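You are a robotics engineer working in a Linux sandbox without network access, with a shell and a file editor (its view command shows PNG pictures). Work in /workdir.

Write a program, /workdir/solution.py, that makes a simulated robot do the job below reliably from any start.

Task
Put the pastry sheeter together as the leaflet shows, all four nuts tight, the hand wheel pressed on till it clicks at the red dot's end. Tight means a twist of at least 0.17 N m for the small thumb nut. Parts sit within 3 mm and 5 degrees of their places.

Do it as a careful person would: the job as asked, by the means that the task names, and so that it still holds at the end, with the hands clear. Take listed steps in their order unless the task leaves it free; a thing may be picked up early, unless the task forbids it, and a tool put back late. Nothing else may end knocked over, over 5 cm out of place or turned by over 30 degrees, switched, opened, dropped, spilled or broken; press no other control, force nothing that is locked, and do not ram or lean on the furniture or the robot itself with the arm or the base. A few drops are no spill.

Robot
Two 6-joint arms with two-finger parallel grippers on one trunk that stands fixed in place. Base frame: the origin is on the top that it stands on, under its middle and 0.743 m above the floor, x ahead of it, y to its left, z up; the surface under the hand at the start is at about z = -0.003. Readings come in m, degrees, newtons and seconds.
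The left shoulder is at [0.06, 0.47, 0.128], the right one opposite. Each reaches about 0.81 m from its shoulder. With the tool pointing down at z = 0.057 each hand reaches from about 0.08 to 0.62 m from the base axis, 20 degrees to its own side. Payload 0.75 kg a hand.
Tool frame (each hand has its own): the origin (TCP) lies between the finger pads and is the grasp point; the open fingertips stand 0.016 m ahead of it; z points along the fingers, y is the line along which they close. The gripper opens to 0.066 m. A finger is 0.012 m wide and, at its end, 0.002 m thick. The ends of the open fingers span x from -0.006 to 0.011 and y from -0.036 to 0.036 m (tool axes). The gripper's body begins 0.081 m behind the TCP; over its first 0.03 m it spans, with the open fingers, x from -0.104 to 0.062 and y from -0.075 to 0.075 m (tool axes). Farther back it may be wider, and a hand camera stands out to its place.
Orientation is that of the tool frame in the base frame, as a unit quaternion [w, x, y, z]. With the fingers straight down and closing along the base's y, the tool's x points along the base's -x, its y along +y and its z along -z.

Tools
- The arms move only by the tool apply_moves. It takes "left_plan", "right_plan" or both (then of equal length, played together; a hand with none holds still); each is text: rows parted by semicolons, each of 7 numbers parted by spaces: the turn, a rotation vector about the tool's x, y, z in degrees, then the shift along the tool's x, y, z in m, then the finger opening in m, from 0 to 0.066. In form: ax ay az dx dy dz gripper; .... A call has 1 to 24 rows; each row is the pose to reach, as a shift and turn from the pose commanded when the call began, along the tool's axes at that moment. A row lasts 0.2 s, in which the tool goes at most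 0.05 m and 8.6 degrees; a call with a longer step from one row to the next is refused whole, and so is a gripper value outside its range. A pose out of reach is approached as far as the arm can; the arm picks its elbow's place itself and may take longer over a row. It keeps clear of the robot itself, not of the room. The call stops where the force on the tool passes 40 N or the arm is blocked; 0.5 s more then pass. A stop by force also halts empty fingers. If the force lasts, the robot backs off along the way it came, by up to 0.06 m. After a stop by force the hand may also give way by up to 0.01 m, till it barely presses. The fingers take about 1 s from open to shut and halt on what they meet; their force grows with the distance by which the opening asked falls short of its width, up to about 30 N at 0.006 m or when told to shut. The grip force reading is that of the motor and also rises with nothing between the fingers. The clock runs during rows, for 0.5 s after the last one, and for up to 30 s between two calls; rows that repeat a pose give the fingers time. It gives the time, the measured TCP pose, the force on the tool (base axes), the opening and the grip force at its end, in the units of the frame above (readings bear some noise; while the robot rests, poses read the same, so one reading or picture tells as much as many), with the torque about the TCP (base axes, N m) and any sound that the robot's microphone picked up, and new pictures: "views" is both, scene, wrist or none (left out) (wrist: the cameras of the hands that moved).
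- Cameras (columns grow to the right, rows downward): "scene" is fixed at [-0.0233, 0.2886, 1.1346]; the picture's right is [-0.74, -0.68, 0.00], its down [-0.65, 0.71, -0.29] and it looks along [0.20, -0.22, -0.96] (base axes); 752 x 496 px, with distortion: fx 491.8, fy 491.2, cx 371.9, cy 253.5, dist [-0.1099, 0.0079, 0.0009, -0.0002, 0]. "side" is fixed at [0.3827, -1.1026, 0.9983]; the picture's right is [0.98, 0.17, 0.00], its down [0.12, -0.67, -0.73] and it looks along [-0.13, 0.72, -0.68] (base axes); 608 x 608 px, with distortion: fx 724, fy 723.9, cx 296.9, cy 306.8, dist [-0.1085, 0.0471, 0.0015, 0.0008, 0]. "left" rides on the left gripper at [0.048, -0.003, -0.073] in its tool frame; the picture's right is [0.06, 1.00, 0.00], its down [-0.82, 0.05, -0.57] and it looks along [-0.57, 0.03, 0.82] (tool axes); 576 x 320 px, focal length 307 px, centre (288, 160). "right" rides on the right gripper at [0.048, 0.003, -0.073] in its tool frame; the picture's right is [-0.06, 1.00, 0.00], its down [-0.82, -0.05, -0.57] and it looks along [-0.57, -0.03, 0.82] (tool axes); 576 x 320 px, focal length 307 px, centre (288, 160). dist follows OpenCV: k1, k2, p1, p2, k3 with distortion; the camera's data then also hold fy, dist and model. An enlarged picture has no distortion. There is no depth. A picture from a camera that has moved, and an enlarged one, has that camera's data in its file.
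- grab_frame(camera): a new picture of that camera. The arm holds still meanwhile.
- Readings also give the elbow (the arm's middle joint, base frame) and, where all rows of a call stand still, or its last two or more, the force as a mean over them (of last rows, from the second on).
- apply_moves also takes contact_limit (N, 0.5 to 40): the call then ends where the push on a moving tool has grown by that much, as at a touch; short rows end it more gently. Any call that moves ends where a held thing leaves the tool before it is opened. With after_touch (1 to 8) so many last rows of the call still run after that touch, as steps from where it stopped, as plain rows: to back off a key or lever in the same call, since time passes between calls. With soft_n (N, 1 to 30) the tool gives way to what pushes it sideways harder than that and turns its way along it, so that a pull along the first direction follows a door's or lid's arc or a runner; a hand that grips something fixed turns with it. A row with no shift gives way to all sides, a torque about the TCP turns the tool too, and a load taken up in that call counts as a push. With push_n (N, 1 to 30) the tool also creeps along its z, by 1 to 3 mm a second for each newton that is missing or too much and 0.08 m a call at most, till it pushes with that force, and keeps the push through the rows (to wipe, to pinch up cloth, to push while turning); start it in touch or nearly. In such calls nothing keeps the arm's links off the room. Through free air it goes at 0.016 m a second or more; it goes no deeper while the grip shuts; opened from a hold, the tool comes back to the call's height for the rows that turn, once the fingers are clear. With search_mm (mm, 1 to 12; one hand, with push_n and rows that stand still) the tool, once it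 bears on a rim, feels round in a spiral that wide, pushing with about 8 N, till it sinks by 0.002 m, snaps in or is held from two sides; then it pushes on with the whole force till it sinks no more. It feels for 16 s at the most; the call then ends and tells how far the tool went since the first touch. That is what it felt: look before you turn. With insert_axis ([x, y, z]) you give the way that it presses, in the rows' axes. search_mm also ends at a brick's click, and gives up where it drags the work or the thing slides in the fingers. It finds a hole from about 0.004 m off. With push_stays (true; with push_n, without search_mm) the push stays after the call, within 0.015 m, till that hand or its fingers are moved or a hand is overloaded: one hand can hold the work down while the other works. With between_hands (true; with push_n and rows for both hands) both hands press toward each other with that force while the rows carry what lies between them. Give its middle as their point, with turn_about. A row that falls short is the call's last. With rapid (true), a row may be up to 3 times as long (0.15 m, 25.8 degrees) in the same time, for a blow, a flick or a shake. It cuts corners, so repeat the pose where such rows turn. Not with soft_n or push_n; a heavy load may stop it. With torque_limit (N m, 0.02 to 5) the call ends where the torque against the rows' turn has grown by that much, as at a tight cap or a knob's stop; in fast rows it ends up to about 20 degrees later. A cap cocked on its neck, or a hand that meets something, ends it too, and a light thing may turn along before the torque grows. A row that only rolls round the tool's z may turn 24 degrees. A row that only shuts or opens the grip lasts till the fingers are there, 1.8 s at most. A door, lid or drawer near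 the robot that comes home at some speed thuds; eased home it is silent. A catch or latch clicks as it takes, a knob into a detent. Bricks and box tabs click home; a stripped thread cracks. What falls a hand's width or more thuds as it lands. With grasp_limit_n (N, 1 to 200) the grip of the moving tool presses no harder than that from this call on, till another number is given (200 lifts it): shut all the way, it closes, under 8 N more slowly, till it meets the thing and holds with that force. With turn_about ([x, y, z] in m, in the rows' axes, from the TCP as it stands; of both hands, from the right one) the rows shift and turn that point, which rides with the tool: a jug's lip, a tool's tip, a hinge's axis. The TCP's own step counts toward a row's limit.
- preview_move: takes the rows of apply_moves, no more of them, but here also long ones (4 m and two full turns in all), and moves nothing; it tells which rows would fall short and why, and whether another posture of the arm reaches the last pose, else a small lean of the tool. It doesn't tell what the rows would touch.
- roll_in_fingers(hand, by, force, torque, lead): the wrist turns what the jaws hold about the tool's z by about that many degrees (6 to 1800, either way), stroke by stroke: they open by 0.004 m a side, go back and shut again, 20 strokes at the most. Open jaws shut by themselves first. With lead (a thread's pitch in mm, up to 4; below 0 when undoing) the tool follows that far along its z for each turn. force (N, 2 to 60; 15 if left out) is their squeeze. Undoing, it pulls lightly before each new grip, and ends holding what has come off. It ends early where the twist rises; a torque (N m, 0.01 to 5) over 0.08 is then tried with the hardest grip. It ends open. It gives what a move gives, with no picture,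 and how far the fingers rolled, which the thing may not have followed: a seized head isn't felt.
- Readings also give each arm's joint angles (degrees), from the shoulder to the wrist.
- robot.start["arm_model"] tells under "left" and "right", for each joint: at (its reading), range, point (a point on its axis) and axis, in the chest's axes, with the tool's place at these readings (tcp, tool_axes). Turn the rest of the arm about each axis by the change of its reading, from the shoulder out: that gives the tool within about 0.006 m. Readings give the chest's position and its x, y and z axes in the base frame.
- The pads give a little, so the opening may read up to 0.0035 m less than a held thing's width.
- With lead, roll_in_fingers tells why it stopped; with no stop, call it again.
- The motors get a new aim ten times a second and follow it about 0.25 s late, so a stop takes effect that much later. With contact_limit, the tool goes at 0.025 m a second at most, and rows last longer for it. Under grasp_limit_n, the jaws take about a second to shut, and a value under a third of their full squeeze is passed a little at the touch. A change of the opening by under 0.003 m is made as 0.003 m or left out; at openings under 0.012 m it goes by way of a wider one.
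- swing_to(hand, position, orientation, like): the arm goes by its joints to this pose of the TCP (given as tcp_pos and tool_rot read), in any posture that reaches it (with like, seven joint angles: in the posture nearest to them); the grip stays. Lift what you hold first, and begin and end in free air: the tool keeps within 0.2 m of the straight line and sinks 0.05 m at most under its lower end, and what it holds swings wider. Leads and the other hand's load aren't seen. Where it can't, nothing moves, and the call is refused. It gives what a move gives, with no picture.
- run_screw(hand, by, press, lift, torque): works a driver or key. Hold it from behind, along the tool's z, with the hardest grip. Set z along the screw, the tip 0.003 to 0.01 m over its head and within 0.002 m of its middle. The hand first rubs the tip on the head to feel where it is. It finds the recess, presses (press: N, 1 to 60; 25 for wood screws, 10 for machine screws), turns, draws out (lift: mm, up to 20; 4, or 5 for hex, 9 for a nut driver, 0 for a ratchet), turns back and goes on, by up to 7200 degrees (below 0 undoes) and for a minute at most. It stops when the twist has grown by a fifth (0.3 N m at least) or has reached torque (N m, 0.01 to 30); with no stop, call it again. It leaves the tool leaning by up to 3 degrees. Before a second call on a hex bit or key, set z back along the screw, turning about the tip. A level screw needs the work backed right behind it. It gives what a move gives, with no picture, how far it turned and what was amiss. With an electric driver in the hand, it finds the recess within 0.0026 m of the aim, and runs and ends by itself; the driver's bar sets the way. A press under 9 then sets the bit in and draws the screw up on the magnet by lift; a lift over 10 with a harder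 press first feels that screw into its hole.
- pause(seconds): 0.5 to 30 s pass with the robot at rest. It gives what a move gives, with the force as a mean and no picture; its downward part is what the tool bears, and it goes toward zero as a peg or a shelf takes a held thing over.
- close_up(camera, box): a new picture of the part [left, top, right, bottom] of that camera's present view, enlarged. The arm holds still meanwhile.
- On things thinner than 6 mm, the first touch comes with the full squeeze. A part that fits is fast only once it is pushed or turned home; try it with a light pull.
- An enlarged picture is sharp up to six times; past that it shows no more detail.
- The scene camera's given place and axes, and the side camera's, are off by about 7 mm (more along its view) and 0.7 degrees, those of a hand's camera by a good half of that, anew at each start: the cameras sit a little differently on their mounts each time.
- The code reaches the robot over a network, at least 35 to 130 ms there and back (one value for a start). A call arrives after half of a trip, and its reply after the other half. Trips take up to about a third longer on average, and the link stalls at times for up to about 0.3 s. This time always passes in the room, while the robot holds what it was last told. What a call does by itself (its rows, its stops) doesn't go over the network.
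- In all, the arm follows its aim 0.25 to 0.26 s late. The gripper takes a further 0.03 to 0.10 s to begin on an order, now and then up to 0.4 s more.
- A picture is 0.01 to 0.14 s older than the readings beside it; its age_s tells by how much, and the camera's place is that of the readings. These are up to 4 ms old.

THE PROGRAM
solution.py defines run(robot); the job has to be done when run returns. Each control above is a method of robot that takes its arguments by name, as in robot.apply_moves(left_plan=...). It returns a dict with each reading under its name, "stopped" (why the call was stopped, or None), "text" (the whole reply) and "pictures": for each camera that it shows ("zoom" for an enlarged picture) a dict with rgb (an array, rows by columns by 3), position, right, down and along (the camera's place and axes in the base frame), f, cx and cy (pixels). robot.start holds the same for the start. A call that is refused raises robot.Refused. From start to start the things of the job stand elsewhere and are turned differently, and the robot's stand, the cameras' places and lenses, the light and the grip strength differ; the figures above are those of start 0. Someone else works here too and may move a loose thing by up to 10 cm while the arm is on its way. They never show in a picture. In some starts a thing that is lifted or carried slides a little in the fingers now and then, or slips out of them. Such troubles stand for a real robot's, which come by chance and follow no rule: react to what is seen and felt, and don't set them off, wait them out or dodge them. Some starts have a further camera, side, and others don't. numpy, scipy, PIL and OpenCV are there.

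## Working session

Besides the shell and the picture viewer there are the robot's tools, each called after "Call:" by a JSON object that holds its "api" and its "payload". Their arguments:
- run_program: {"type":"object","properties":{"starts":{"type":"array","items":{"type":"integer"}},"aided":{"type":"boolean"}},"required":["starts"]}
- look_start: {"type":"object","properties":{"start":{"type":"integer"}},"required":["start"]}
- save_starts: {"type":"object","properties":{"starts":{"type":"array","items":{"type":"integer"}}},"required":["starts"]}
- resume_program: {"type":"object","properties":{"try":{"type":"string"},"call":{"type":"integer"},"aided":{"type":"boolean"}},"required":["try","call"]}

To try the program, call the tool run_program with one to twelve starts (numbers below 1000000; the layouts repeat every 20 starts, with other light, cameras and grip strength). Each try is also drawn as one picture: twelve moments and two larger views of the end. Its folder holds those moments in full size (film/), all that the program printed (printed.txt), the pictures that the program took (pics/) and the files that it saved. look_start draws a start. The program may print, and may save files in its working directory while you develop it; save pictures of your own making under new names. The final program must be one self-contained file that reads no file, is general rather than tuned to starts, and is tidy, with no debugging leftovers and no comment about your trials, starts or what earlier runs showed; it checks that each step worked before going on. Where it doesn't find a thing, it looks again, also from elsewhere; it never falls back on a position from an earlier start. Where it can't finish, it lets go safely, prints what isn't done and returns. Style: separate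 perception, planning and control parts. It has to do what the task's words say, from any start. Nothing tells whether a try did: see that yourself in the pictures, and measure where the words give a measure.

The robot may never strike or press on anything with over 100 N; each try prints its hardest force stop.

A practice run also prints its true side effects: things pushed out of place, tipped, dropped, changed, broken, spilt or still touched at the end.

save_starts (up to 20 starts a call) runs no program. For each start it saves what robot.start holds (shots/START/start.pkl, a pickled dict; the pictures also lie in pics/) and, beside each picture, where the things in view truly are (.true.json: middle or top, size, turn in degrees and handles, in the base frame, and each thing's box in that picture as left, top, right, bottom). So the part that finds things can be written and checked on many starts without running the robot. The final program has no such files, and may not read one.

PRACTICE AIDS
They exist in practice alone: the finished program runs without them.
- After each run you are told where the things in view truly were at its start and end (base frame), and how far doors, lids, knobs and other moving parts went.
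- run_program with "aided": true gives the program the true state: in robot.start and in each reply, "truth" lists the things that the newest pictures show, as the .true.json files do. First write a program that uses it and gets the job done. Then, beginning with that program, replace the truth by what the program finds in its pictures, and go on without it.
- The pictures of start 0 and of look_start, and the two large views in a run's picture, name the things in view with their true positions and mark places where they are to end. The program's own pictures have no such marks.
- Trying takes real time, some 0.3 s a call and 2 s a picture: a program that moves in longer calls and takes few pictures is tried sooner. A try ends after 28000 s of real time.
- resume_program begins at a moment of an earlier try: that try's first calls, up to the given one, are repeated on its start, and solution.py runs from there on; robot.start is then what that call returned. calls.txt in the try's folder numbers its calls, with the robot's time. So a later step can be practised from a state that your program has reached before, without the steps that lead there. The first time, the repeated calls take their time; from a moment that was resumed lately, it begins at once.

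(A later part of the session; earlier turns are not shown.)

```bash
cd /workdir && ls . src dev && wc -l src/*.py dev/*.py && cat src/g_plan.py
```

```text
.:
__pycache__
dev
pics
runs
shots
solution.py
src
start0

dev:
ed.py
exp_head.py
kin.py
layouts.py
layouts.txt
lg.sh
lib.py
m.png
m2.png
m3.png
mk.sh
mont.py
sc0.png
sc1.png
sc2.png
sc3.png
sc4.png
sizes.py
sm.py
t1.py
t10.py
t11.py
t12.py
t13.py
t14.py
t15.py
t16.py
t17.py
t18.py
t19.py
t2.pkl
t2.py
t20.py
t21.py
t22.py
t23.py
t3.py
t4.py
t5.py
t6.py
t7.py
t8.py
t9.py
vc.py
vf.py
x_cal.py
x_go.py
x_nut.py
x_survey.py
x_wob.py
z_debug.py

src:
a_geom.py
b_solids.py
c_parts.py
c_qarm.py
c_rkit.py
d_track.py
e_find.py
f_calib.py
f_eyes.py
g_plan.py
h_arm.py
i_hand.py
k_job.py
   136 src/a_geom.py
   190 src/b_solids.py
   162 src/c_parts.py
    88 src/c_qarm.py
   184 src/c_rkit.py
   300 src/d_track.py
   173 src/e_find.py
   102 src/f_calib.py
   219 src/f_eyes.py
   389 src/g_plan.py
   168 src/h_arm.py
   155 src/i_hand.py
   130 src/k_job.py
    20 dev/ed.py
    41 dev/exp_head.py
    30 dev/kin.py
    10 dev/layouts.py
    94 dev/lib.py
    12 dev/mont.py
     7 dev/sizes.py
    17 dev/sm.py
    23 dev/t1.py
    29 dev/t10.py
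    31 dev/t11.py
    11 dev/t12.py
    16 dev/t13.py
    34 dev/t14.py
     6 dev/t15.py
    13 dev/t16.py
     7 dev/t17.py
    20 dev/t18.py
    14 dev/t19.py
    31 dev/t2.py
     7 dev/t20.py
     8 dev/t21.py
    19 dev/t22.py
     5 dev/t23.py
    47 dev/t3.py
    11 dev/t4.py
     6 dev/t5.py
    13 dev/t6.py
    30 dev/t7.py
    57 dev/t8.py
    67 dev/t9.py
    14 dev/vc.py
    10 dev/vf.py
    12 dev/x_cal.py
    11 dev/x_go.py
    33 dev/x_nut.py
    22 dev/x_survey.py
    11 dev/x_wob.py
   100 dev/z_debug.py
  3345 total
# =============================================================================
# Planning
# =============================================================================

WIDEST = 0.066
NEVER = float("inf")


class Room:
    """What a hand and its load must keep clear of."""
    AMPLE = 15 * MM

    def __init__(self, world, but=None, more=(), margin=0.0):
        self.level, self.bodies = world.level, []
        self.back = (world.leaflet.where[0, 3] if world.leaflet else 0.45) + 0.19
        self.add([(shape, where, berth + margin) for shape, where, berth
                  in [*world.bodies(but), (stand_shape(), SAME, 8 * MM), *more]])

    def add(self, bodies):
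        self.bodies = self.bodies + bodies
        self.middles = np.array([moved(where, shape.middle) for shape, where, _ in self.bodies])
        self.radii = np.array([shape.radius + berth for shape, _, berth in self.bodies])
        return self

    def gap_round(self, shape, where):
        """The least distance of a shape from any of the bodies."""
        apart = np.linalg.norm(self.middles - moved(where, shape.middle), axis=1) - self.radii - shape.radius
        back = inverse(where)
        return min((shape.gap_to(other, back @ T, self.AMPLE + berth) - berth
                    for other, T, berth in itertools.compress(self.bodies, apart < self.AMPLE)), default=self.AMPLE)

    def clearance(self, tool, opening, load=None):
        """The least distance from anything; a load is a shape and its pose in the tool."""
        least = self.AMPLE
        for shape, T in [(hand_at(opening), SAME)] + ([load] if load else []):
            points = moved(tool @ T, shape.points)
            least = min(least, self.back - points[:, 0].max(), 0.6 - np.abs(points[:, 1]).max(),
                        points[:, 2].min() - self.level, self.gap_round(shape, tool @ T))
        return least


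def links_are_clear(hand, tool, bodies):
    links = arm_shape(hand, joints_for(hand, tool))
    return all(links.gap_to(shape, where, 2 * berth) > berth for shape, where, berth in bodies)


def elbow_is_in(joints, by=0.0):
    """An upper arm that leans back must not swing out over the table's side."""
    return -0.3 * np.sin(joints[..., 1] * DEG) * np.sin(joints[..., 0] * DEG) < 0.085 - by


def slant_of(direction):
    """The angle of a unit vector from straight down."""
    return np.arccos(np.clip(-direction[..., 2], -1, 1)) / DEG


def posture_cost(hand, tool):
    """Low for a tool that points down, well within the arm's reach and ranges."""
    far, lean = np.linalg.norm(wrist_of(hand, tool), axis=-1), slant_of(tool[..., :3, 2])
    joints = joints_for(hand, tool)
    spare = np.minimum(np.minimum(joints - LOWEST, HIGHEST - joints).min(-1), joints[..., 4] - 8)
    cost = (lean / 35) ** 2 + (np.maximum(0, far - 0.56) / 0.022) ** 2 + (np.maximum(0, 20 - spare) / 13) ** 2
    return np.where((far > 0.14) & (far < 0.597) & (lean <= 70) & (spare >= 7) & elbow_is_in(joints), cost, NEVER)[()]


def blindness_cost(tool):
    """A hand's camera that looks in from the side sees little of what lies below the fingers."""
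    return (np.maximum(0, slant_of(tool[..., :3, :3] @ (-0.55, 0, 0.835)) - 45) / 18) ** 2


def nearness_cost(clearance):
    return np.where(clearance < 1 * MM, NEVER, 3 * MM / np.maximum(clearance, 1 * MM))[()]


def wider(width, by=16 * MM):
    return min(WIDEST, width + by)


def cheapest(options, further_cost, bound=NEVER):
    """Of (cost, option) pairs, the cheapest one once a cost that is slow to work out is added."""
    best = None
    for cost, option in sorted(options, key=lambda entry: entry[0]):
        if cost >= bound:
            break
        cost += further_cost(option)
        if cost < bound:
            bound, best = cost, option
    return (NEVER, None) if best is None else (bound, best)


def lazy_path(lengths, true_length, tries, bound=NEVER):
    """The length and the nodes of a short way from node 0 to node 1.

    The given lengths are lower bounds; a leg's true length is only worked out once the leg
    lies on what seems the shortest way. The longer that takes, the sooner a way will do."""
    best, known = None, set()
    for count in range(tries):
        to_go, before = np.where(np.arange(len(lengths)) == 1, 0, lengths[:, 1]), None
        while not np.array_equal(to_go, before):
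            before, to_go = to_go, np.minimum(to_go, (lengths + to_go).min(1))
        if to_go[0] >= bound / (1 + 0.003 * count * (best is not None)):
            break
        path = [0]
        while path[-1] != 1:
            path.append(int((lengths[path[-1]] + to_go).argmin()))
        legs = sorted(zip(path, path[1:]), key=min)
        for leg in legs:
            if leg not in known:
                known.add(leg)
                lengths[leg] = max(lengths[leg], true_length(*leg))
            if lengths[leg] == NEVER:
                break
        total = sum(lengths[leg] for leg in legs)
        if total < bound:
            bound, best = total, path
    return bound, best


def within_reach(hand, tool, far=0.59):
    """The same pose, drawn in level toward the shoulder if it is too far out."""
    wrist = wrist_of(hand, tool)
    flat = np.linalg.norm(wrist[:2])
    most = math.sqrt(max(far ** 2 - wrist[2] ** 2, 0.01))
    return shift(np.r_[wrist[:2] * (np.clip(flat, 0.13, most) / flat - 1), 0]) @ tool


def backed_off(hand, tool, far):
    return within_reach(hand, shift(far * unit(EZ - tool[:3, 2])) @ tool, 0.596)


def raised(hand, tool, far):
    return within_reach(hand, shift(far * EZ) @ tool, 0.596)


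def joint_steps(hand, start, goal, pace):
    """Even steps from one set of angles to another, none longer than the pace or 7 degrees."""
    coarse = [forward(hand, joints) for joints in np.linspace(start, goal, 5)]
    count = sum(max(np.divide(gap(A, B), (pace, 7))) for A, B in zip(coarse, coarse[1:]))
    return list(np.linspace(start, goal, int(count) + 2)[1:])


def waypoints(hand, start, goal, count):
    """Poses above and beside both ends of a journey, and some in the air between them."""
    chance = np.random.default_rng(0)
    for tool in (start, goal):
        for far in (0.03, 0.07, 0.12, 0.18, 0.25):
            yield within_reach(hand, shift(far * EZ) @ tool)
            yield backed_off(hand, tool, far)
        for T in spun([SAME], 60):
            yield within_reach(hand, shift(T[:3, :3] @ (0.05, 0, 0.03)) @ tool)
    ends = np.array([joints_for(hand, start), joints_for(hand, goal)])
    for index in range(count):
        joints = ends[0] + chance.random(6) * (ends[1] - ends[0])
        joints[:3] = joints[0] + chance.normal(0, count / 8), chance.uniform(-25, 15), chance.uniform(55, 105)
        joints[3:5] = chance.random() * joints[3], chance.uniform(60, 105)
        if index % 4 < 2:
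            joints[3:] = ends[index % 4, 3:]
        yield forward(hand, joints)


def route(room, hand, start, goal, opening, load, count, berth):
    """Postures between which the arm can go by its joints without touching anything.

    Near an end that lies close to something, less room is asked for."""
    ends = [(T[:3, 3], min(0.7 * free, free) - 0.5 * MM)
            for T in (start, goal) for free in [room.clearance(T, opening, load)]]

    def is_free(joints):
        T = forward(hand, joints)
        needed = min(berth, *(free + 0.12 * np.linalg.norm(T[:3, 3] - end) for end, free in ends))
        return elbow_is_in(joints, -0.015) and room.clearance(T, opening, load) >= needed

    def toll(a, b):
        steps = joint_steps(hand, nodes[a], nodes[b], 10 * MM)
        return 0 if all(is_free(joints) for first in (0, 2, 1, 3) for joints in steps[first::4]) else NEVER

    nodes = [joints_for(hand, T) for T in waypoints(hand, start, goal, count) if posture_cost(hand, T) < NEVER]
    nodes = np.array([joints_for(hand, start), joints_for(hand, goal), *filter(is_free, nodes)])
    lengths = 15 + np.linalg.norm((nodes[:, None] - nodes) * (1, 1, 1, 0.5, 0.5, 0.3), axis=2)
    path = lazy_path(lengths, toll, 10 * count)[1]
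    return path and nodes[path[1:]]


@dataclass(eq=False)
class Hold:
    hand: str
    grip: Grip


@dataclass(eq=False)
class Step:
    """A hand picks a thing up, sets it down, takes it over or seats it."""
    action: str
    thing: Thing
    hand: str
    grip: Grip
    where: np.ndarray       # the thing's pose at that moment; a seat's is in the frame
    opening: float = 0.0
    twin: np.ndarray = None  # how the thing is turned against its seat
    drop: float = 0.0       # how far short of the seat it is let go


class Planner:
    """Finds the cheapest chain of grips that gets a thing into its seat: straight, by way
    of the table, or from hand to hand. It begins where the thing lies, or with a hold."""
    REGRIP, HANDOVER = 1.0, 6.0

    def __init__(self, world, thing, seat, start):
        self.world, self.kit, self.thing, self.seat, self.start = world, world.kit, thing, seat, start
        self.part, self.room = PARTS[thing.kind], Room(world, but=thing)
        self.room.level -= 1.5 * MM
        self.twins = np.array(self.kit.twins(thing.kind))
        self.ways_round = np.array([self.kit.sized(T) for T in self.part.ways_round or self.part.twins])
        self.way = np.array([world.frame.where @ seat @ self.kit.sized(T) for T in self.part.way + self.part.stroke])
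        self.holds = [Hold(hand, grip) for hand in HANDS for grip in self.kit.grips(thing.kind)]

    def reaching(self, hand, tools):
        lowest = (tools[..., 2, :3] @ FINGER_CORNERS.T).min(-1) + tools[..., 2, 3] - self.room.level
        return (0.8 * posture_cost(hand, tools) + 0.3 * blindness_cost(tools)
                + nearness_cost(np.minimum(lowest, Room.AMPLE)))

    def gripping(self, action, hold, where):
        """The cost and the step of a grip on the thing where it rests."""
        def nearness(step):
            tool = step.where @ grip.tool
            least = min(self.room.clearance(T, step.opening) for T in (tool, backed_off(hand, tool, 0.03)))
            return (max(0, nearness_cost(least) - 0.5) + 0.1 * posture_cost(hand, raised(hand, tool, 0.03))
                    + (step.opening < wider(grip.width)))

        hand, grip, poses = hold.hand, hold.grip, where @ self.twins
        return cheapest([(cost + grip.cost + self.REGRIP, Step(action, self.thing, hand, grip, T, wider(grip.width, by)))
                         for cost, T in zip(self.reaching(hand, poses @ grip.tool), poses)
                         for by in (16 * MM, 7 * MM)], nearness)

    def carrying_in(self, hold):
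        """The cost of the postures on the way into the seat, for each way round."""
        tools = self.way[:, None] @ self.ways_round @ hold.grip.tool
        return (posture_cost(hold.hand, tools) + blindness_cost(tools)).max(0) + (0 if hold.grip.seats else NEVER)

    def seating(self, hold):
        def nearness(step):
            end = self.world.frame.where @ self.seat @ self.part.short_by(step.drop) @ step.twin @ grip.tool
            cost = nearness_cost(self.room.clearance(end, wider(grip.width, 5 * MM)))
            return cost if cost == NEVER else cost + 0.5 * max(
                nearness_cost(self.room.clearance(T, grip.width)) for T in self.way @ step.twin @ grip.tool)

        grip = hold.grip
        return cheapest([(cost + (drop - self.part.drops[0]) / 12,
                          Step("seat", self.thing, hold.hand, grip, self.seat, twin=twin, drop=drop * MM))
                         for cost, twin in zip(self.carrying_in(hold), self.ways_round)
                         for drop in self.part.drops], nearness)

    def meeting_cost(self, cosine):
        """Two hands meet best at about a right angle."""
        return np.where((cosine < 0.4) & (cosine > -0.72), self.HANDOVER + 4 * cosine ** 2, NEVER)

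    def handing_over(self, giver, taker):
        """The left hand comes at the thing from the left, the right one from the right."""
        def crowding(step):
            return sum(nearness_cost(self.room.clearance(step.where @ grip.tool, WIDEST, load) - 10 * MM) - 0.6
                       for grip in (giver.grip, step.grip) for load in [(self.thing.shape, inverse(grip.tool))])

        opening, options = wider(taker.grip.width), []
        places = [shift(place) @ turn(EY, -pitch) @ turn(EX, roll) for pitch in (0, 25) for roll in (-15, 0, 15)
                  for place in itertools.product((0.17, 0.25, 0.33), (-0.1, 0, 0.1), (0.14, 0.2, 0.26))]
        for tool in self.twins @ taker.grip.tool:
            along = {giver.hand: giver.grip.tool[:3, 2], taker.hand: tool[:3, 2]}
            cost = self.meeting_cost(along["left"] @ along["right"]) + taker.grip.cost
            if cost < NEVER:
                cost += nearness_cost(hand_at(wider(giver.grip.width, 8 * MM)).gap_to(
                    hand_at(opening), inverse(giver.grip.tool) @ tool, Room.AMPLE) - 3 * MM)
            if cost < NEVER:
                up, across = -unit(along["left"] + along["right"]), unit(along["right"] - along["left"])
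                poses = places @ pose([np.cross(across, up), across, up]) @ shift(-self.thing.shape.middle)
                costs = posture_cost(giver.hand, poses @ giver.grip.tool) + posture_cost(taker.hand, poses @ tool)
                grip = replace(taker.grip, tool=tool)
                options += [(cost + 0.1 * more + 3 * T[2, 3] - 0.4, Step("take over", self.thing, taker.hand, grip, T, opening))
                            for more, T in zip(costs, poses)]
        return cheapest(options, crowding)

    def spots(self, count):
        """Random poses on the table with free room round them."""
        chance = np.random.default_rng(0)
        for index, face in enumerate(self.part.faces[:self.part.steady]):
            lie = shift(self.world.level * EZ) @ self.kit.lie(self.thing.kind, face)
            tries = (shift((x, y, 0)) @ turn(EZ, yaw) @ lie
                     for x, y, yaw in chance.uniform((0.03, -0.3, 0), (0.5, 0.3, 360), (12 * count, 3)))
            yield from itertools.islice((T for T in tries if self.room.gap_round(self.thing.shape, T) > 12 * MM),
                                        count // 4 if index else count)

    def bounds(self, nodes):
        """Lower bounds of the cost of each step; the second node is the seat."""
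        lengths = np.full((len(nodes),) * 2, NEVER, np.float32)
        rests = [index for index, node in enumerate(nodes) if not isinstance(node, Hold) and index != 1]
        rows = {hand: [index for index, node in enumerate(nodes) if isinstance(node, Hold) and node.hand == hand]
                for hand in HANDS}
        tools = {hand: self.twins[:, None] @ [nodes[index].grip.tool for index in rows[hand]] for hand in HANDS}
        for hand, other in OTHER.items():
            extra = np.array([nodes[index].grip.cost for index in rows[hand]])
            lengths[rows[hand], 1] = [self.carrying_in(nodes[index]).min() for index in rows[hand]]
            for rest in rests:
                costs = self.reaching(hand, nodes[rest] @ tools[hand]).min(0) + extra + self.REGRIP
                lengths[rest, rows[hand]] = lengths[rows[hand], rest] = costs
            cosines = np.einsum("ak,tbk->tab", tools[other][0, :, :3, 2], tools[hand][..., :3, 2])
            lengths[np.ix_(rows[other], rows[hand])] = self.meeting_cost(cosines).min(0) + extra
        return lengths

    def plan(self, spots, bound):
        """The cost of the best chain under a bound, and its first step."""
        nodes = [self.start, self.seat, *self.holds, *self.spots(spots)]

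        @functools.lru_cache(maxsize=None)
        def link(a, b):
            if not isinstance(nodes[a], Hold):
                return self.gripping("pick up", nodes[b], nodes[a])
            if isinstance(nodes[b], Hold):
                return self.handing_over(nodes[a], nodes[b])
            return self.seating(nodes[a]) if b == 1 else self.gripping("set down", nodes[a], nodes[b])

        cost, path = lazy_path(self.bounds(nodes), lambda a, b: link(a, b)[0], 1500, bound)
        return cost, path and link(*path[:2])[1]


def next_step(world, starts, seat):
    """The next step toward getting one of some like things into a seat.

    Each start is a thing with its pose or its hold."""
    planners = [Planner(world, thing, seat, start) for thing, start in starts]
    for spots, bound in ((0, 6.5), (240, NEVER)):
        best = None
        for planner in planners:
            cost, step = planner.plan(spots, bound - 0.3 * (best is not None))
            if step:
                bound, best = cost, step
        if best:
            return best
    return None


def viewpoint(mount, target, azimuth, elevation, distance, upright):
    """The tool pose from which the hand's camera sees a point clear of the fingers."""
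    along = -turn(EZ, azimuth)[:3, :3] @ turn(EY, -elevation)[:3, 0]
    right = upright * unit(np.cross(along, EZ))
    camera = pose(np.column_stack([right, np.cross(along, right), along]), target - distance * along)
    return camera @ turn(EX, -6) @ inverse(mount)


def viewpoints(room, hand, mount, target, distances, elevations=(40, 52, 64, 76)):
    """The reachable, free tool poses that look at a point, the easiest first."""
    poses = [viewpoint(mount, target, azimuth, elevation, distance, upright) for distance in distances
             for azimuth in range(0, 360, 20) for elevation in elevations for upright in SIDES]
    ranked = sorted(((posture_cost(hand, T), T) for T in poses), key=lambda entry: entry[0])
    return (T for cost, T in ranked if cost < 3 and room.clearance(T, WIDEST) >= 0.9 * Room.AMPLE)


def lookout(room, arm, picture, shape, scenes, play, known):
    """The tool pose from which an arm's camera best measures a part.

    A scene is a pose of the part and the other arm's bodies then. Known is the
    covariance of the part's pose without this camera."""
    target = np.mean([moved(T, shape.middle) for T, _ in scenes], 0)

    def vagueness(view, where, bodies):
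        screens = [(other, T, 0.0) for other, T, _ in room.bodies + bodies]
        drawing = Drawing(view, [(shape, SAME)], where, screens + fingers_in(view, arm))
        seen = np.linalg.inv(drawing.firmness(where) + np.linalg.inv(spread(30, 30))) + View.bias(view, where)
        left = known - known @ np.linalg.solve(known + seen, known)
        return np.linalg.norm(np.sqrt(np.diag(left)) / play) + 15 / (len(drawing.points) + 1)

    def cost(tool):
        view = picture.taken_from(tool @ arm.mount)
        return 0.02 * posture_cost(arm.hand, tool) + np.mean([vagueness(view, *scene) for scene in scenes])

    crowd = [body for _, bodies in scenes for body in bodies]
    options = [T for T in viewpoints(copy.copy(room).add(crowd), arm.hand, arm.mount, target,
                                     (0.19, 0.25, 0.32, 0.42), (15, 28, 42, 58))]
    ranked = sorted(options[::len(options) // 90 + 1], key=cost)
    return next((T for T in ranked if links_are_clear(arm.hand, T, crowd)), None)


def spread_out(postures, count):
    """The first of these postures and some more that differ as much as can be."""
    chosen = postures[:1]
    while 0 < len(chosen) < count:
        chosen.append(max(postures, key=lambda joints: np.linalg.norm(
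            (np.array(chosen) - joints) * (3, 2, 2, 1, 1, 0.5), axis=1).min()))
    return chosen
```

```bash
cd /workdir && cat src/i_hand.py src/k_job.py
```

```text
UNITS = np.array([DEG] * 3 + [MM] * 3)


class Handler:
    """One arm at work on parts, steered by its camera."""

    def __init__(self, arm, other, eyes):
        self.arm, self.hand, self.other, self.eyes, self.world = arm, arm.hand, other, eyes, eyes.world
        self.frame = self.world.frame.where     # by this arm's reckoning
        self.hold_doubt = self.watch = None

    def pick(self, thing, grip):
        arm = self.arm
        arm.set_fingers(wider(grip.width))
        arm.travel(Room(self.world), backed_off(self.hand, thing.where @ grip.tool, 0.04))
        seen = self.eyes.sight(arm, thing)
        for back, play, tries in ((0.035, 2.0, 2), (0.012, 2.5, 2), (0, 1.1, 4)):
            for _ in range(tries):
                arm.move(backed_off(self.hand, seen @ grip.tool, back), pace=0.006)
                seen = self.eyes.sight(arm, thing, seen)
                if gap(arm.tool, backed_off(self.hand, seen @ grip.tool, back))[0] < play * MM:
                    break
        hold = grip.squared(inverse(arm.tool) @ seen)
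        arm.set_fingers(0.0)
        if not max(grip.width - 5 * MM, 0.3 * MM) < arm.width < grip.width + 3 * MM:
            arm.set_fingers(wider(grip.width))
            raise Setback(f"the fingers did not close on the {thing.kind} as they should")
        self.world.loose.remove(thing)
        arm.held, arm.grip, arm.hold = thing, grip, hold
        arm.move(raised(self.hand, arm.tool, 0.03), pace=0.008)
        self.check_hold()

    def own_view(self):
        """The load as this hand's camera sees it, in the tool's axes."""
        arm = self.arm
        picture, frame = self.eyes.whole(self.hand, arm.mount), inverse(arm.tool) @ self.frame
        return View(picture, arm.held.shape,
                    fingers_in(picture, arm) + [(shape, frame @ T, 0.5 * MM) for shape, T in self.world.assembly()])

    def slipped(self):
        """What is known of the hold if the load may have slid or swivelled, and how much wider to search."""
        pads = inverse(self.arm.hold) @ shift(0.5 * FINGERTIP)
        return (Belief(self.arm.grip.squared(self.arm.hold), carried(pads, spread((1.2, 5, 1.2), (2, 0.6, 2)))),
                carried(pads, spread((0, 5, 0), (2, 0, 3))))

    def check_hold(self):
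        view = self.own_view()
        belief = view.refine(*self.slipped())
        self.arm.hold, self.hold_doubt = belief.where, belief.doubt
        return view.picture

    def let_go(self, by):
        arm, thing = self.arm, self.arm.held
        arm.set_fingers(wider(arm.width, by + 2 * MM))
        arm.held = None
        return thing

    def set_down(self, spot):
        arm = self.arm
        arm.travel(Room(self.world), raised(self.hand, spot @ inverse(arm.hold), 0.025))
        self.check_hold()
        arm.settle(shift(5 * MM * EZ) @ spot @ inverse(arm.hold))
        arm.move(shift(-2 * MM * EZ) @ spot @ inverse(arm.hold), pace=0.002, touching=True)
        where = levelled(arm.tool @ arm.hold, spot)
        thing = self.let_go(14 * MM)
        thing.where = where
        self.world.loose.append(thing)
        arm.move(backed_off(self.hand, arm.tool, 0.04))

    def post_watch(self, way, play):
        """Brings the other hand to where it sees the held part well at these poses in the frame."""
        arm, world = self.arm, self.world
        picture = self.check_hold()
        scenes = [(self.frame @ T, arm.bodies(self.frame @ T @ inverse(arm.hold), 0.03)) for T in way]
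        tool = lookout(Room(world, margin=0.01), self.other, picture, arm.held.shape, scenes, UNITS * play,
                       self.hold_doubt + spread(0.2, 0.5))
        if tool is None:
            raise Setback("the other hand finds no place to watch from")
        self.other.travel(Room(world, more=arm.bodies()), tool)
        self.watch = Watch(self.eyes, self.other)

    def in_the_way(self):
        return [(hand_at(self.arm.width), inverse(self.frame) @ self.arm.tool, 1.5 * MM)]

    def measure(self, millimetres=1.2):
        """Where the held part is in the frame, by both hands' cameras.

        Either it sits in the fingers as before, or it has slipped as one of the cameras
        suggests; the account that suits both pictures best is taken."""
        arm, own = self.arm, self.own_view()
        frame = self.eyes.sight_frame(arm, [own.picture.taken_from(arm.tool @ arm.mount)], self.frame, millimetres)
        tool = inverse(frame.where) @ arm.tool
        side = self.watch.look(arm.held.shape, tool @ arm.hold, [(hand_at(arm.width), tool, 1.5 * MM)])
        watched = functools.partial(side.refine, origin=tool, unsure=spread(0.1, 0.15) + carried(
            inverse(tool @ arm.hold), 2 * frame.covariance))
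        stayed = watched(Belief(arm.hold, self.hold_doubt + spread(0.15, 0.08)), spread(1, 1.5))
        stayed.score += own.refine(Belief(stayed.where, spread(0.1, 0.1))).score + 0.06
        best = max(stayed, watched(own.refine(*self.slipped())), key=lambda belief: belief.score)
        led = watched(*self.slipped())
        if led.score > 0.3 and max(np.divide(gap(led.where, best.where), (1 * MM, 2))) > 1:
            checked = own.refine(Belief(led.where, 2 * led.doubt + spread(0.3, 0.3)))
            best = max(best, watched(checked), key=lambda belief: belief.score)
        arm.hold, self.hold_doubt = best.where, best.doubt
        where = tool @ arm.hold @ from_step(best.rest)
        self.frame = arm.tool @ arm.hold @ inverse(where)
        return where

    def bring(self, goal, pace=0.005, **options):
        """Moves the held part to a pose in the frame; gives by how much it is off."""
        self.arm.move(self.frame @ goal @ inverse(self.arm.hold), pace=pace, **options)
        return to_step(inverse(goal) @ self.measure()) / UNITS

    def steer(self, goal, play, tries=3):
        for index in range(tries):
            if (np.abs(self.bring(goal)) < np.multiply(play, 1 + 0.3 * index)).all():
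                return

    def lower(self, top, end):
        """Lowers the held part. Where it catches on a rim, it is eased off and aimed a
        little the other way. Gives its error at the end."""
        length = gap(top, end)[0] / MM
        depth, step, aside = 0.0, 7.0, np.zeros(3)
        for _ in range(24):
            aim = min(depth + step, length)
            error = self.bring(between(top, end, aim / length) @ shift(aside * MM), 0.003, touching=True)
            reached = aim - error[5]
            if reached > length - 2 or (aim == length and reached > max(12, length - 6)):
                return error
            if error[5] < 3.5 or reached > max(depth + 3, 8):
                depth, step, aside = reached, 15.0 if reached > 6 else 7.0, aside * (reached < 6)
            else:
                depth, step = reached - 3, 7.0
                aside = np.clip(-0.5 * (error[3:] + aside), -0.7, 0.7) * (1, 1, 0)
                self.bring(between(top, end, depth / length) @ shift(aside * MM), touching=True)
        raise Setback(f"the {self.arm.held.kind} does not go in")

    def seat(self, carry):
        arm, part, kit = self.arm, PARTS[carry.thing.kind], self.world.kit
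        way = [carry.seat @ kit.sized(T) for T in part.way]
        end = carry.seat @ pose(part.way[-1][:3, :3], carry.drop * EZ)
        arm.travel(Room(self.world, more=self.other.bodies()), self.frame @ way[0] @ inverse(arm.hold))
        self.post_watch(way + [end], part.play)
        self.measure(2.5)
        for goal in way[:-1]:
            self.steer(goal, np.multiply(part.play, 1.5) + 1)
        self.steer(way[-1], part.play)
        self.lower(way[-1], end)
        thing = self.let_go(5 * MM)
        arm.move(raised(self.hand, arm.tool, gap(way[-1], end)[0] + 0.02), pace=0.01)
        arm.set_fingers(WIDEST)
        view = self.watch.look(thing.shape, carry.seat, self.in_the_way())
        thing.where = view.refine(Belief(carry.seat, spread(1.5, (1, 1.5, 2))), spread(1.5, 2)).where
        self.world.seated.append(thing)


# =============================================================================
# The job
# =============================================================================

def parking_pose(hand):
    return shift((0.22, -0.47 * MIRROR[hand], 0.25)) @ turn(EY, 180)


class Job:
    def __init__(self, robot):
        self.robot, self.world = robot, World()
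        self.arms = {hand: Arm(robot, hand) for hand in HANDS}
        self.eyes = Eyes(robot, self.world, self.arms)

    def park(self, arm, room=None):
        if gap(arm.tool, parking_pose(arm.hand))[0] > 0.05:
            arm.travel(room or Room(self.world, more=self.arms[OTHER[arm.hand]].bodies()), parking_pose(arm.hand))

    def calibrate(self):
        """Looks at the frame from several postures of each arm."""
        world, eyes = self.world, self.eyes
        for arm in self.arms.values():
            wide = eyes.hand_picture(arm)
            tips = [moved(arm.tool, corners[corners[:, 2] > 0]) for corners in fingertips(round(arm.width / MM)).corners]
            arm.mount = true_mount([eyes.close_to(arm, wide, tip, 50) for tip in tips], arm.mount, arm.width)
        for hand in sorted(HANDS, key=lambda hand: MIRROR[hand] * self.arms[hand].tool[1, 3]):
            self.arms[hand].swing(parking_pose(hand))
        overview = eyes.find_frame()
        calibration = Calibration(world.kit, world.frame.where, overview)
        room = Room(world, margin=0.025)
        room.level += 0.08
        target = moved(world.frame.where, world.frame.shape.middle)
        for arm in self.arms.values():
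            postures = [joints_for(arm.hand, T) for distance in (0.32, 0.24)
                        for T in viewpoints(room, arm.hand, arm.mount, target, [distance])]
            for joints in spread_out(postures, 7):
                arm.travel(room, forward(arm.hand, joints))
                calibration.add(arm, eyes.whole(arm.hand, SAME))
            self.park(arm, room)
        calibration.finish(world, self.arms)
        return calibration

    def aloft(self):
        """The room for a hand that keeps above whatever may lie on the table."""
        room = Room(self.world, margin=0.005)
        room.level += 0.06
        return room

    def use(self, hand):
        for other in self.arms.values():
            if other.hand != hand:
                self.park(other)
        return self.arms[hand]

    def look_at(self, point, distances, count=2):
        """Brings a hand's camera to bear on a point, from another side each time."""
        room = self.aloft()
        options = [(posture_cost(hand, T), hand, T) for hand, arm in self.arms.items()
                   for T in itertools.islice(viewpoints(room, hand, arm.mount, point, distances), 25)]
        used = []
        for _ in range(count if options else 0):
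            _, hand, tool = min(options, key=lambda option: option[0] + sum(
                np.divide(gap(self.arms[option[1]].tool, option[2]), (1, 200)))
                + sum(max(0, 3 - gap(T, option[2])[1] / 20) for T in used))
            used.append(tool)
            self.use(hand).travel(room, tool)
            yield self.arms[hand]

    def inspect(self, things):
        first = things[0]
        distances = 0.2 + first.shape.radius * np.array([0.6, 0.6]) + (0, 0.06)
        middle = np.mean([moved(thing.where, thing.shape.middle) for thing in things], 0)
        return any(self.eyes.identify(arm, things) > 0.25 for arm in self.look_at(middle, distances))

    def missing(self, kind):
        return len(PARTS[kind].seats) - sum(thing.kind == kind for thing in self.world.loose + self.world.seated)

    def take_stock(self):
        """Finds the parts that are not accounted for, the most striking kinds first."""
        world, eyes = self.world, self.eyes
        for arm in self.arms.values():
            self.park(arm)
        search = eyes.overview()
        eyes.true_up("scene", search)
        if world.leaflet:
            world.leaflet.where = search.grounded(eyes.corrections["scene"] @ world.leaflet.where, SAME)
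        for shape, where, _ in world.bodies():
            search.rule_out(shape, where)
        for kind in ("white roller", "board", "pan", "guard", "wheel", "blue block", "nut", "brass bearing",
                     "black bearing", "bar", "steel roller"):
            count = self.missing(kind)
            for things in itertools.islice(eyes.candidates(search, kind, count, False), count and count + 2):
                if self.inspect(things):
                    for thing in things:
                        (world.stands if thing.kind in STANDS else world.loose).append(thing)
                        search.rule_out(thing.shape, thing.where)
                if not self.missing(kind):
                    break
        return search

    def fit(self, kind, seat):
        for _ in range(8):
            try:
                if self.advance(kind, seat):
                    return
            except Setback as setback:
                self.recover(setback)
        raise Setback(f"the {kind} could not be fitted")

    def recover(self, setback):
        if any(arm.held for arm in self.arms.values()):
            raise setback

    def advance(self, kind, seat):
        """Carries a part once; tells whether it is in its seat now."""
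        if self.missing(kind):
            self.take_stock()
        carry = next_carry(self.world, [thing for thing in self.world.loose if thing.kind == kind], seat)
        if carry is None:
            raise Setback(f"no hand can bring a {kind} to its place")
        handler = Handler(self.use(carry.hand), self.arms[OTHER[carry.hand]], self.eyes)
        carry.thing.where = carry.start
        handler.pick(carry.thing, carry.grip)
        if carry.spot is None:
            handler.seat(carry)
        else:
            handler.set_down(carry.spot)
        return carry.spot is None
```

```bash
cd /workdir && cat src/h_arm.py src/c_rkit.py
```

```text
# =============================================================================
# Control
# =============================================================================

class Setback(Exception):
    """A step did not work; it may be worth another go."""


class Lag:
    """Learns by how much each joint must be over-commanded against weight and friction."""

    def __init__(self):
        self.factors = np.array([(0, 0, 0.24, 0), (0, -0.14, 0.1, 0.08), (0, -0.16, 0.25, 0.08),
                                 (0, -0.8, 0.2, 0), (0, -0.5, 0.15, 0), (0, 0, 0.42, 0)])
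        self.covariance = np.tile(np.diag([0.15, 0.02, 0.06, 0.012]) ** 2, (6, 1, 1))

    @staticmethod
    def terms(torques, senses):
        return np.c_[np.ones(6), torques, senses, senses * np.abs(torques)]

    def expected(self, torques, senses):
        return (self.terms(torques, senses) * self.factors).sum(1)

    def forget(self, degrees):
        self.covariance[:, 0, 0] += degrees ** 2

    def learn(self, torques, senses, lags):
        misses = np.clip(lags - self.expected(torques, senses), -1, 1) * (senses != 0)
        for joint in np.flatnonzero(misses):
            terms = self.terms(torques, senses)[joint]
            gain = self.covariance[joint] @ terms
            variance = terms @ gain + 0.15 ** 2
            self.factors[joint] += gain * misses[joint] / variance
            self.covariance[joint] -= np.outer(gain, gain) / variance


class Arm:
    """One arm: where its tool truly is, and moves that get it where it is wanted."""

    def __init__(self, robot, hand):
        self.robot, self.hand = robot, hand
        self.offsets, self.flex = np.zeros(6), np.zeros(6)
        self.lag = Lag()
        self.held = self.grip = self.hold = None    # the thing in the fingers; hold is its pose in the tool
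        self.read(robot.start)
        self.aim, self.aim_known, self.opening = self.told, False, WIDEST
        self.mount = inverse(self.told) @ Picture(robot.start["pictures"][hand]).told

    def read(self, reply):
        w, x, y, z = reply[f"{self.hand}_tool_rot"]
        self.told = pose(Rotation.from_quat([x, y, z, w]).as_matrix(), reply[f"{self.hand}_tcp_pos"])
        self.readings = joints_for(self.hand, self.told)
        self.torques = gravity_torques(self.hand, self.readings)
        self.width = reply[f"{self.hand}_gripper_width"]
        self.force = np.array(reply[f"{self.hand}_ft_force"])
        self.moment = np.array(reply[f"{self.hand}_moment"])
        self.reply = reply
        return reply

    @property
    def joints(self):
        return self.readings + self.offsets + self.flex * self.torques

    @property
    def tool(self):
        return forward(self.hand, self.joints)

    @property
    def load(self):
        return self.held and (self.held.shape, self.hold)

    def bodies(self, tool=None, berth=0.02):
        """The arm as an obstacle for the other one."""
        tool = self.tool if tool is None else tool
        return [(hand_at(self.width), tool, berth), (arm_shape(self.hand, joints_for(self.hand, tool)), SAME, berth)]

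    def swing(self, aim):
        x, y, z, w = Rotation.from_matrix(aim[:3, :3]).as_quat().tolist()
        like = np.insert(joints_for(self.hand, aim), 2, 0).tolist()
        reply = self.read(self.robot.swing_to(hand=self.hand, position=aim[:3, 3].tolist(),
                                              orientation=[w, x, y, z], like=like))
        self.aim, self.aim_known = (self.told, False) if reply["stopped"] else (aim, True)

    def send(self, aims, **options):
        """Commands these poses as rows; gives why the arm stopped early, if it did."""
        rows, last = [], self.aim
        for aim in aims:
            count = int(max(np.divide(gap(last, aim), (0.048, 8.3)))) + 1
            rows += [between(last, aim, (index + 1) / count) for index in range(count)]
            last = aim
        for first in range(0, len(rows), 24):
            batch = rows[first:first + 24]
            steps = [to_step(inverse(self.aim) @ aim) / (DEG, DEG, DEG, 1, 1, 1) for aim in batch]
            plan = "; ".join(" ".join(f"{value:.6f}" for value in (*step, self.opening)) for step in steps)
            reply = self.read(self.robot.apply_moves(**{f"{self.hand}_plan": plan}, **options))
            stopped = reply["stopped"] or ("out of reach" if "out of reach" in reply["text"] else None)
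            self.aim = batch[-1]
            if stopped:
                self.lose_aim()
            self.check_load()
            if stopped:
                return stopped
        return None

    def check_load(self):
        if self.held and self.width < max(self.grip.width - 6 * MM, 0.3 * MM):
            kind, self.held = self.held.kind, None
            raise Setback(f"the {kind} has slipped out of the fingers")

    def lose_aim(self):
        self.aim = forward(self.hand, self.readings + self.lag.expected(self.torques, np.zeros(6)))
        self.aim_known = False
        self.lag.forget(0.5)

    def follow(self, path, touching=False, **options):
        """Goes through true joint angles, one set a row."""
        start, aims = self.joints, []
        for before, joints in zip([start] + path, path):
            senses = np.sign(joints - before) * (np.abs(joints - before) * len(path) > 0.06)
            torques = gravity_torques(self.hand, joints)
            aimed = joints - self.offsets - self.flex * torques + self.lag.expected(torques, senses)
            aims.append(forward(self.hand, np.clip(aimed, LOWEST + 0.5, HIGHEST - 0.5)))
        stopped = self.send(aims + aims[-1:], **options)
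        self.lag.forget(min(0.015 + 0.002 * np.abs(path[-1] - start).max(), 0.08))
        if not (stopped or touching):
            self.lag.learn(torques, senses, aimed - self.readings)
        return stopped

    def move(self, *tools, pace=0.015, **options):
        """Takes the tool along straight lines through these poses."""
        path, last = [], self.tool
        for tool in tools:
            count = int(max(np.divide(gap(last, tool), (pace, 7)))) + 1
            path += [between(last, tool, (index + 1) / count) for index in range(count)]
            last = tool
        return self.follow([joints_for(self.hand, T) for T in path], **options)

    def settle(self, tool, tolerance=1.0 * MM, tries=4):
        """Moves till the readings say that the tool is there."""
        for _ in range(tries):
            far, degrees = gap(self.tool, tool)
            if far < tolerance and degrees < 1:
                return
            self.move(tool)

    def travel(self, room, goal):
        """Goes to a pose round everything that stands in the way."""
        if not self.aim_known:
            self.swing(self.aim)
        for effort in ((30, 12 * MM), (120, 6 * MM)):
            postures = route(room, self.hand, self.tool, goal, max(self.width, self.opening), self.load, *effort)
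            if postures is not None:
                break
        else:
            raise Setback("there is no free way for the arm")
        path = [self.joints]
        for joints in postures:
            path += joint_steps(self.hand, path[-1], joints, 0.025 if self.held else 0.035)
            path.insert(-1, 0.3 * path[-2] + 0.7 * joints)
        if self.follow(path[1:]):
            raise Setback("the arm was stopped on its way")

    def set_fingers(self, opening):
        self.opening = opening
        self.send([self.aim] * 2)
        self.lag.forget(0.08)


# =============================================================================
# The kit: how each part is held, how it can lie and how it goes into its seat
# =============================================================================

@dataclass(eq=False)
class Grip:
    tool: np.ndarray    # the tool's pose in the part's axes
    width: float
    cost: float
    seats: bool = True  # whether the part can be seated in this grip

    def squared(self, hold):
        """A thing's pose in the tool once the shut fingers have centred it between them."""
        return from_step(to_step(hold @ self.tool) * (0, 1, 0, 1, 0, 1)) @ inverse(self.tool)


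def grips_round(point, closing, width, depth, cost=0.0, step=7.5, seats=True):
    """Grips from all round a closing line, the fingertips this deep past a point (mm)."""
    point, closing = np.asarray(point, float), np.asarray(closing, float)
    first = -EZ if abs(closing[2]) < 0.01 else -EX
    grips = []
    for angle in np.arange(0, 360, step):
        along = rotation(closing * angle * DEG) @ first
        axes = np.column_stack([np.cross(closing, along), closing, along])
        grips.append(Grip(pose(axes, (point + depth * along) * MM), width * MM, cost, seats))
    return grips


def turning_grips(points, closing, width, depth):
    """Grips that only serve to get a part off a wrong face, or into the other hand."""
    return [grip for point in points for s in SIDES
            for grip in grips_round(point, s * closing, width, depth, 0.7, 15, seats=False)]


def at(x, y, z, yaw=0):
    return shift(np.array([x, y, z]) * MM) @ turn(EZ, yaw)


@dataclass(eq=False)
class Part:
    """All lengths are for a kit of the nominal size."""
    seats: list         # poses in the frame, one for each such part
    way: list           # poses from the seat that lead to it; the last is just clear of it
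    play: tuple         # the errors that the last may have: degrees about x, y, z, then mm
    drops: tuple        # how far short of its seat it may be let go, mm
    grips: list         # with the fingertips, not the tool's origin, at their place
    twins: list         # the turns that leave it looking the same
    faces: list         # the turns that lay it on each face, the usual one first
    steady: int = 1     # on so many of them it may be set down
    ways_round: list = None     # the turns that it may have in its seat, if not just its twins
    stroke: list = field(default_factory=list)  # further poses that the hand must bring it to

    @property
    def outward(self):
        return unit(self.way[-1][:3, 3])

    def short_by(self, far):
        return pose(self.way[-1][:3, :3], far * self.outward)


HALF_TURN = [SAME, turn(EZ, 180)]
OVER, ON_X, ON_Y = turn(EX, 180), turn(EY, 90), turn(EX, 90)
BOARD_LEAN = turn(EX, -12)


def also_upside_down(height):
    return spun([SAME, turn(EX, 180, (0, 0, height * MM / 2))], 180)


def block_part(seat, height, depth, drops, twins, faces):
    grips = grips_round((0, 0, height / 2), EX, 19, depth) + turning_grips([(8, 0, height / 2)], EY, 34.1, 5)
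    return Part([at(end * 85, 0, seat) for end in SIDES], [at(0, 0, z - seat) for z in (134, 115, 109)],
                (2.5, 1.2, 1.0, 0.5, 0.8, 1.5), drops, grips, twins, faces, steady=3)


def roller_part(seat, twins):
    grips = [grip for s in SIDES for grip in grips_round((0, 0, 0), s * EY, 36.2, 8) if grip.tool[2, 2] < 0]
    return Part([at(0, 0, seat)], [at(0, 0, 136 - seat), at(0, 0, 9)], (30, 0.8, 0.9, 0.9, 1.8, 2.5), (0,),
                grips, spun(twins, 15, axis=EX), [SAME])


def wheel_part():
    rolls = spun([SAME], 30, axis=EX)
    grips = [grip for T in rolls for grip in grips_round((19, 0, 20.2), T[:3, 1], 12.1, 6, step=15)]
    grips += [replace(grip, tool=T @ grip.tool) for T in rolls for s in SIDES
              for grip in grips_round((0, 0, 22), s * EX, 11.4, 6, step=15) if grip.tool[2, 2] < -0.8]
    faces = [turn(EY, -90), turn(EY, 60)] + [turn(EY, -60) @ T for T in rolls[::2]] + [OVER]
    return Part([at(124.4, 0, 46)], [at(32, 0, 0), at(13, 0, 0)], (30, 1.5, 1.5, 1.5, 0.7, 0.7), (0,),
                grips, [SAME], faces, ways_round=spun([SAME], 15, axis=EX))


# In the order of the leaflet.
PARTS = {
    "pan": Part([at(0, 0, 12)], [at(0, 10, 124), at(0, 10, 45), at(0, 0, 6)], (3, 1.2, 0.8, 1.2, 1.2, 2), (0,),
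                [grip for x in (0, -12, 12) for grip in grips_round((x, 0, 7.5), EY, 46, 4, abs(x) / 30)]
                + turning_grips([(45, 0, 6.5)], EY, 46, 2), HALF_TURN, [SAME, OVER, ON_Y]),
    "brass bearing": block_part(28, 18, 2, range(1, 24, 3), HALF_TURN, [SAME, ON_X, ON_Y, OVER]),
    "steel roller": roller_part(46, [SAME]),
    "blue block": block_part(46, 39, -3, (1, 5, 9), also_upside_down(39), [SAME, ON_X, ON_Y]),
    "white roller": roller_part(85, HALF_TURN),
    "black bearing": block_part(85, 24.4, 2, (1, 4, 7), HALF_TURN, [SAME, ON_X, ON_Y, OVER]),
    "board": Part([at(0, 49, 12), at(0, -49, 12, 180)],
                  [at(0, 16, 42) @ BOARD_LEAN, at(0, 0, 17) @ BOARD_LEAN], (1.5, 1.2, 1, 1.1, 1.1, 1.3), (7,),
                  grips_round((0, 0, 45.3), EY, 56, 3) + turning_grips([(45, 0, 45.3)], EY, 56, 3)
                  + turning_grips([(45, -10, 13), (45, 10, 13)], EX, 18, 5),
                  HALF_TURN, [SAME, turn(EX, 80.5), turn(EY, 81.6), OVER], steady=2),
    "guard": Part([at(0, -30.1, 74)], [at(0, 0, 58), at(0, 0, 39)], (2, 0.7, 0.7, 0.6, 1.2, 1.3), (1, 4),
                  grips_round((0, 0, 22), EY, 4, 4) + turning_grips([(40, 0, 22)], EY, 4, 4)
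                  + turning_grips([(35, 0, 17.6)], EZ, 35.2, 1.7), also_upside_down(35.2), [ON_Y, SAME], steady=0),
    "bar": Part([at(end * 85, 0, 110.2) for end in SIDES], [at(0, 0, 36), at(0, 0, 20)],
                (2, 2.5, 1.2, 0.8, 0.8, 1.5), (1, 4),
                grips_round((0, 0, 5), EX, 18, 2) + grips_round((0, 0, 5), EX, 18, 0, 0.5)
                + turning_grips([(0, 26, 5)], EZ, 10, 4), also_upside_down(10), [SAME, ON_X, ON_Y]),
    "nut": Part([at(end * 85, s * 26, 120.2) for end in SIDES for s in SIDES], [at(0, 0, 25), at(0, 0, 10)],
                (2, 2, 30, 0.8, 0.8, 1.5), (0,), grips_round((0, 0, 10), EX, 22.6, 4.5),
                spun([SAME], 15), [SAME, ON_Y, OVER], steady=2, stroke=[at(0, 0, 3, -30), at(0, 0, 3, -60)]),
    "wheel": wheel_part(),
}

# The stands that some parts come in, and how they rest in them.
STANDS = {
    "wheel stand": {"wheel": at(2, 0, 35.6) @ turn(EY, 4.7)},
    "guard holder": {"guard": at(0, 0, 6)},
    "roller rest": {"white roller": at(0, 35, 23.9), "steel roller": at(0, -35, 23.9)},
}


class Kit:
    """The parts at the size that they have here."""

    def __init__(self, scale):
        self.scale = scale

    def shape(self, kind):
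        return shape_of(kind, self.scale)

    def sized(self, T):
        return pose(T[:3, :3], self.scale * T[:3, 3])

    @functools.lru_cache(maxsize=None)
    def grips(self, kind):
        """The grips in which nothing but the pads touches the part."""
        grips = [Grip(self.sized(grip.tool) @ shift(-FINGERTIP), grip.width * self.scale, grip.cost)
                 for grip in PARTS[kind].grips]
        return [grip for grip in grips
                if self.shape(kind).gap_to(hand_at(grip.width + 4 * MM), grip.tool, 2 * MM) > 1 * MM]

    def twins(self, kind):
        return [self.sized(T) for T in PARTS[kind].twins]

    def lie(self, kind, face):
        """The pose in which a part lies with this turn on a level of zero."""
        return shift(-moved(face, self.shape(kind).points)[:, 2].min() * EZ) @ face


@dataclass(eq=False)
class Thing:
    kind: str
    shape: Shape
    where: np.ndarray   # in the room; in the frame once it is seated
    doubt: float = 6.0  # mm
    proof: float = 0.0  # how much speaks for its lying this way round


class World:
    """What is known of the table and the things on it."""

    def __init__(self):
        self.level = -0.005
        self.kit = self.frame = self.leaflet = None
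        self.loose, self.stands, self.seated = [], [], []

    def assembly(self):
        return [(self.frame.shape, SAME)] + [(thing.shape, thing.where) for thing in self.seated]

    def bodies(self, but=None):
        """The shape and pose of everything but one thing, and the berth to give it."""
        bodies = [(thing.shape, thing.where, thing.doubt * MM)
                  for thing in self.loose + self.stands + [self.leaflet] if thing not in (but, None)]
        if self.frame not in (but, None):
            bodies += [(shape, self.frame.where @ T, 0.5 * MM) for shape, T in self.assembly()]
        return bodies
```

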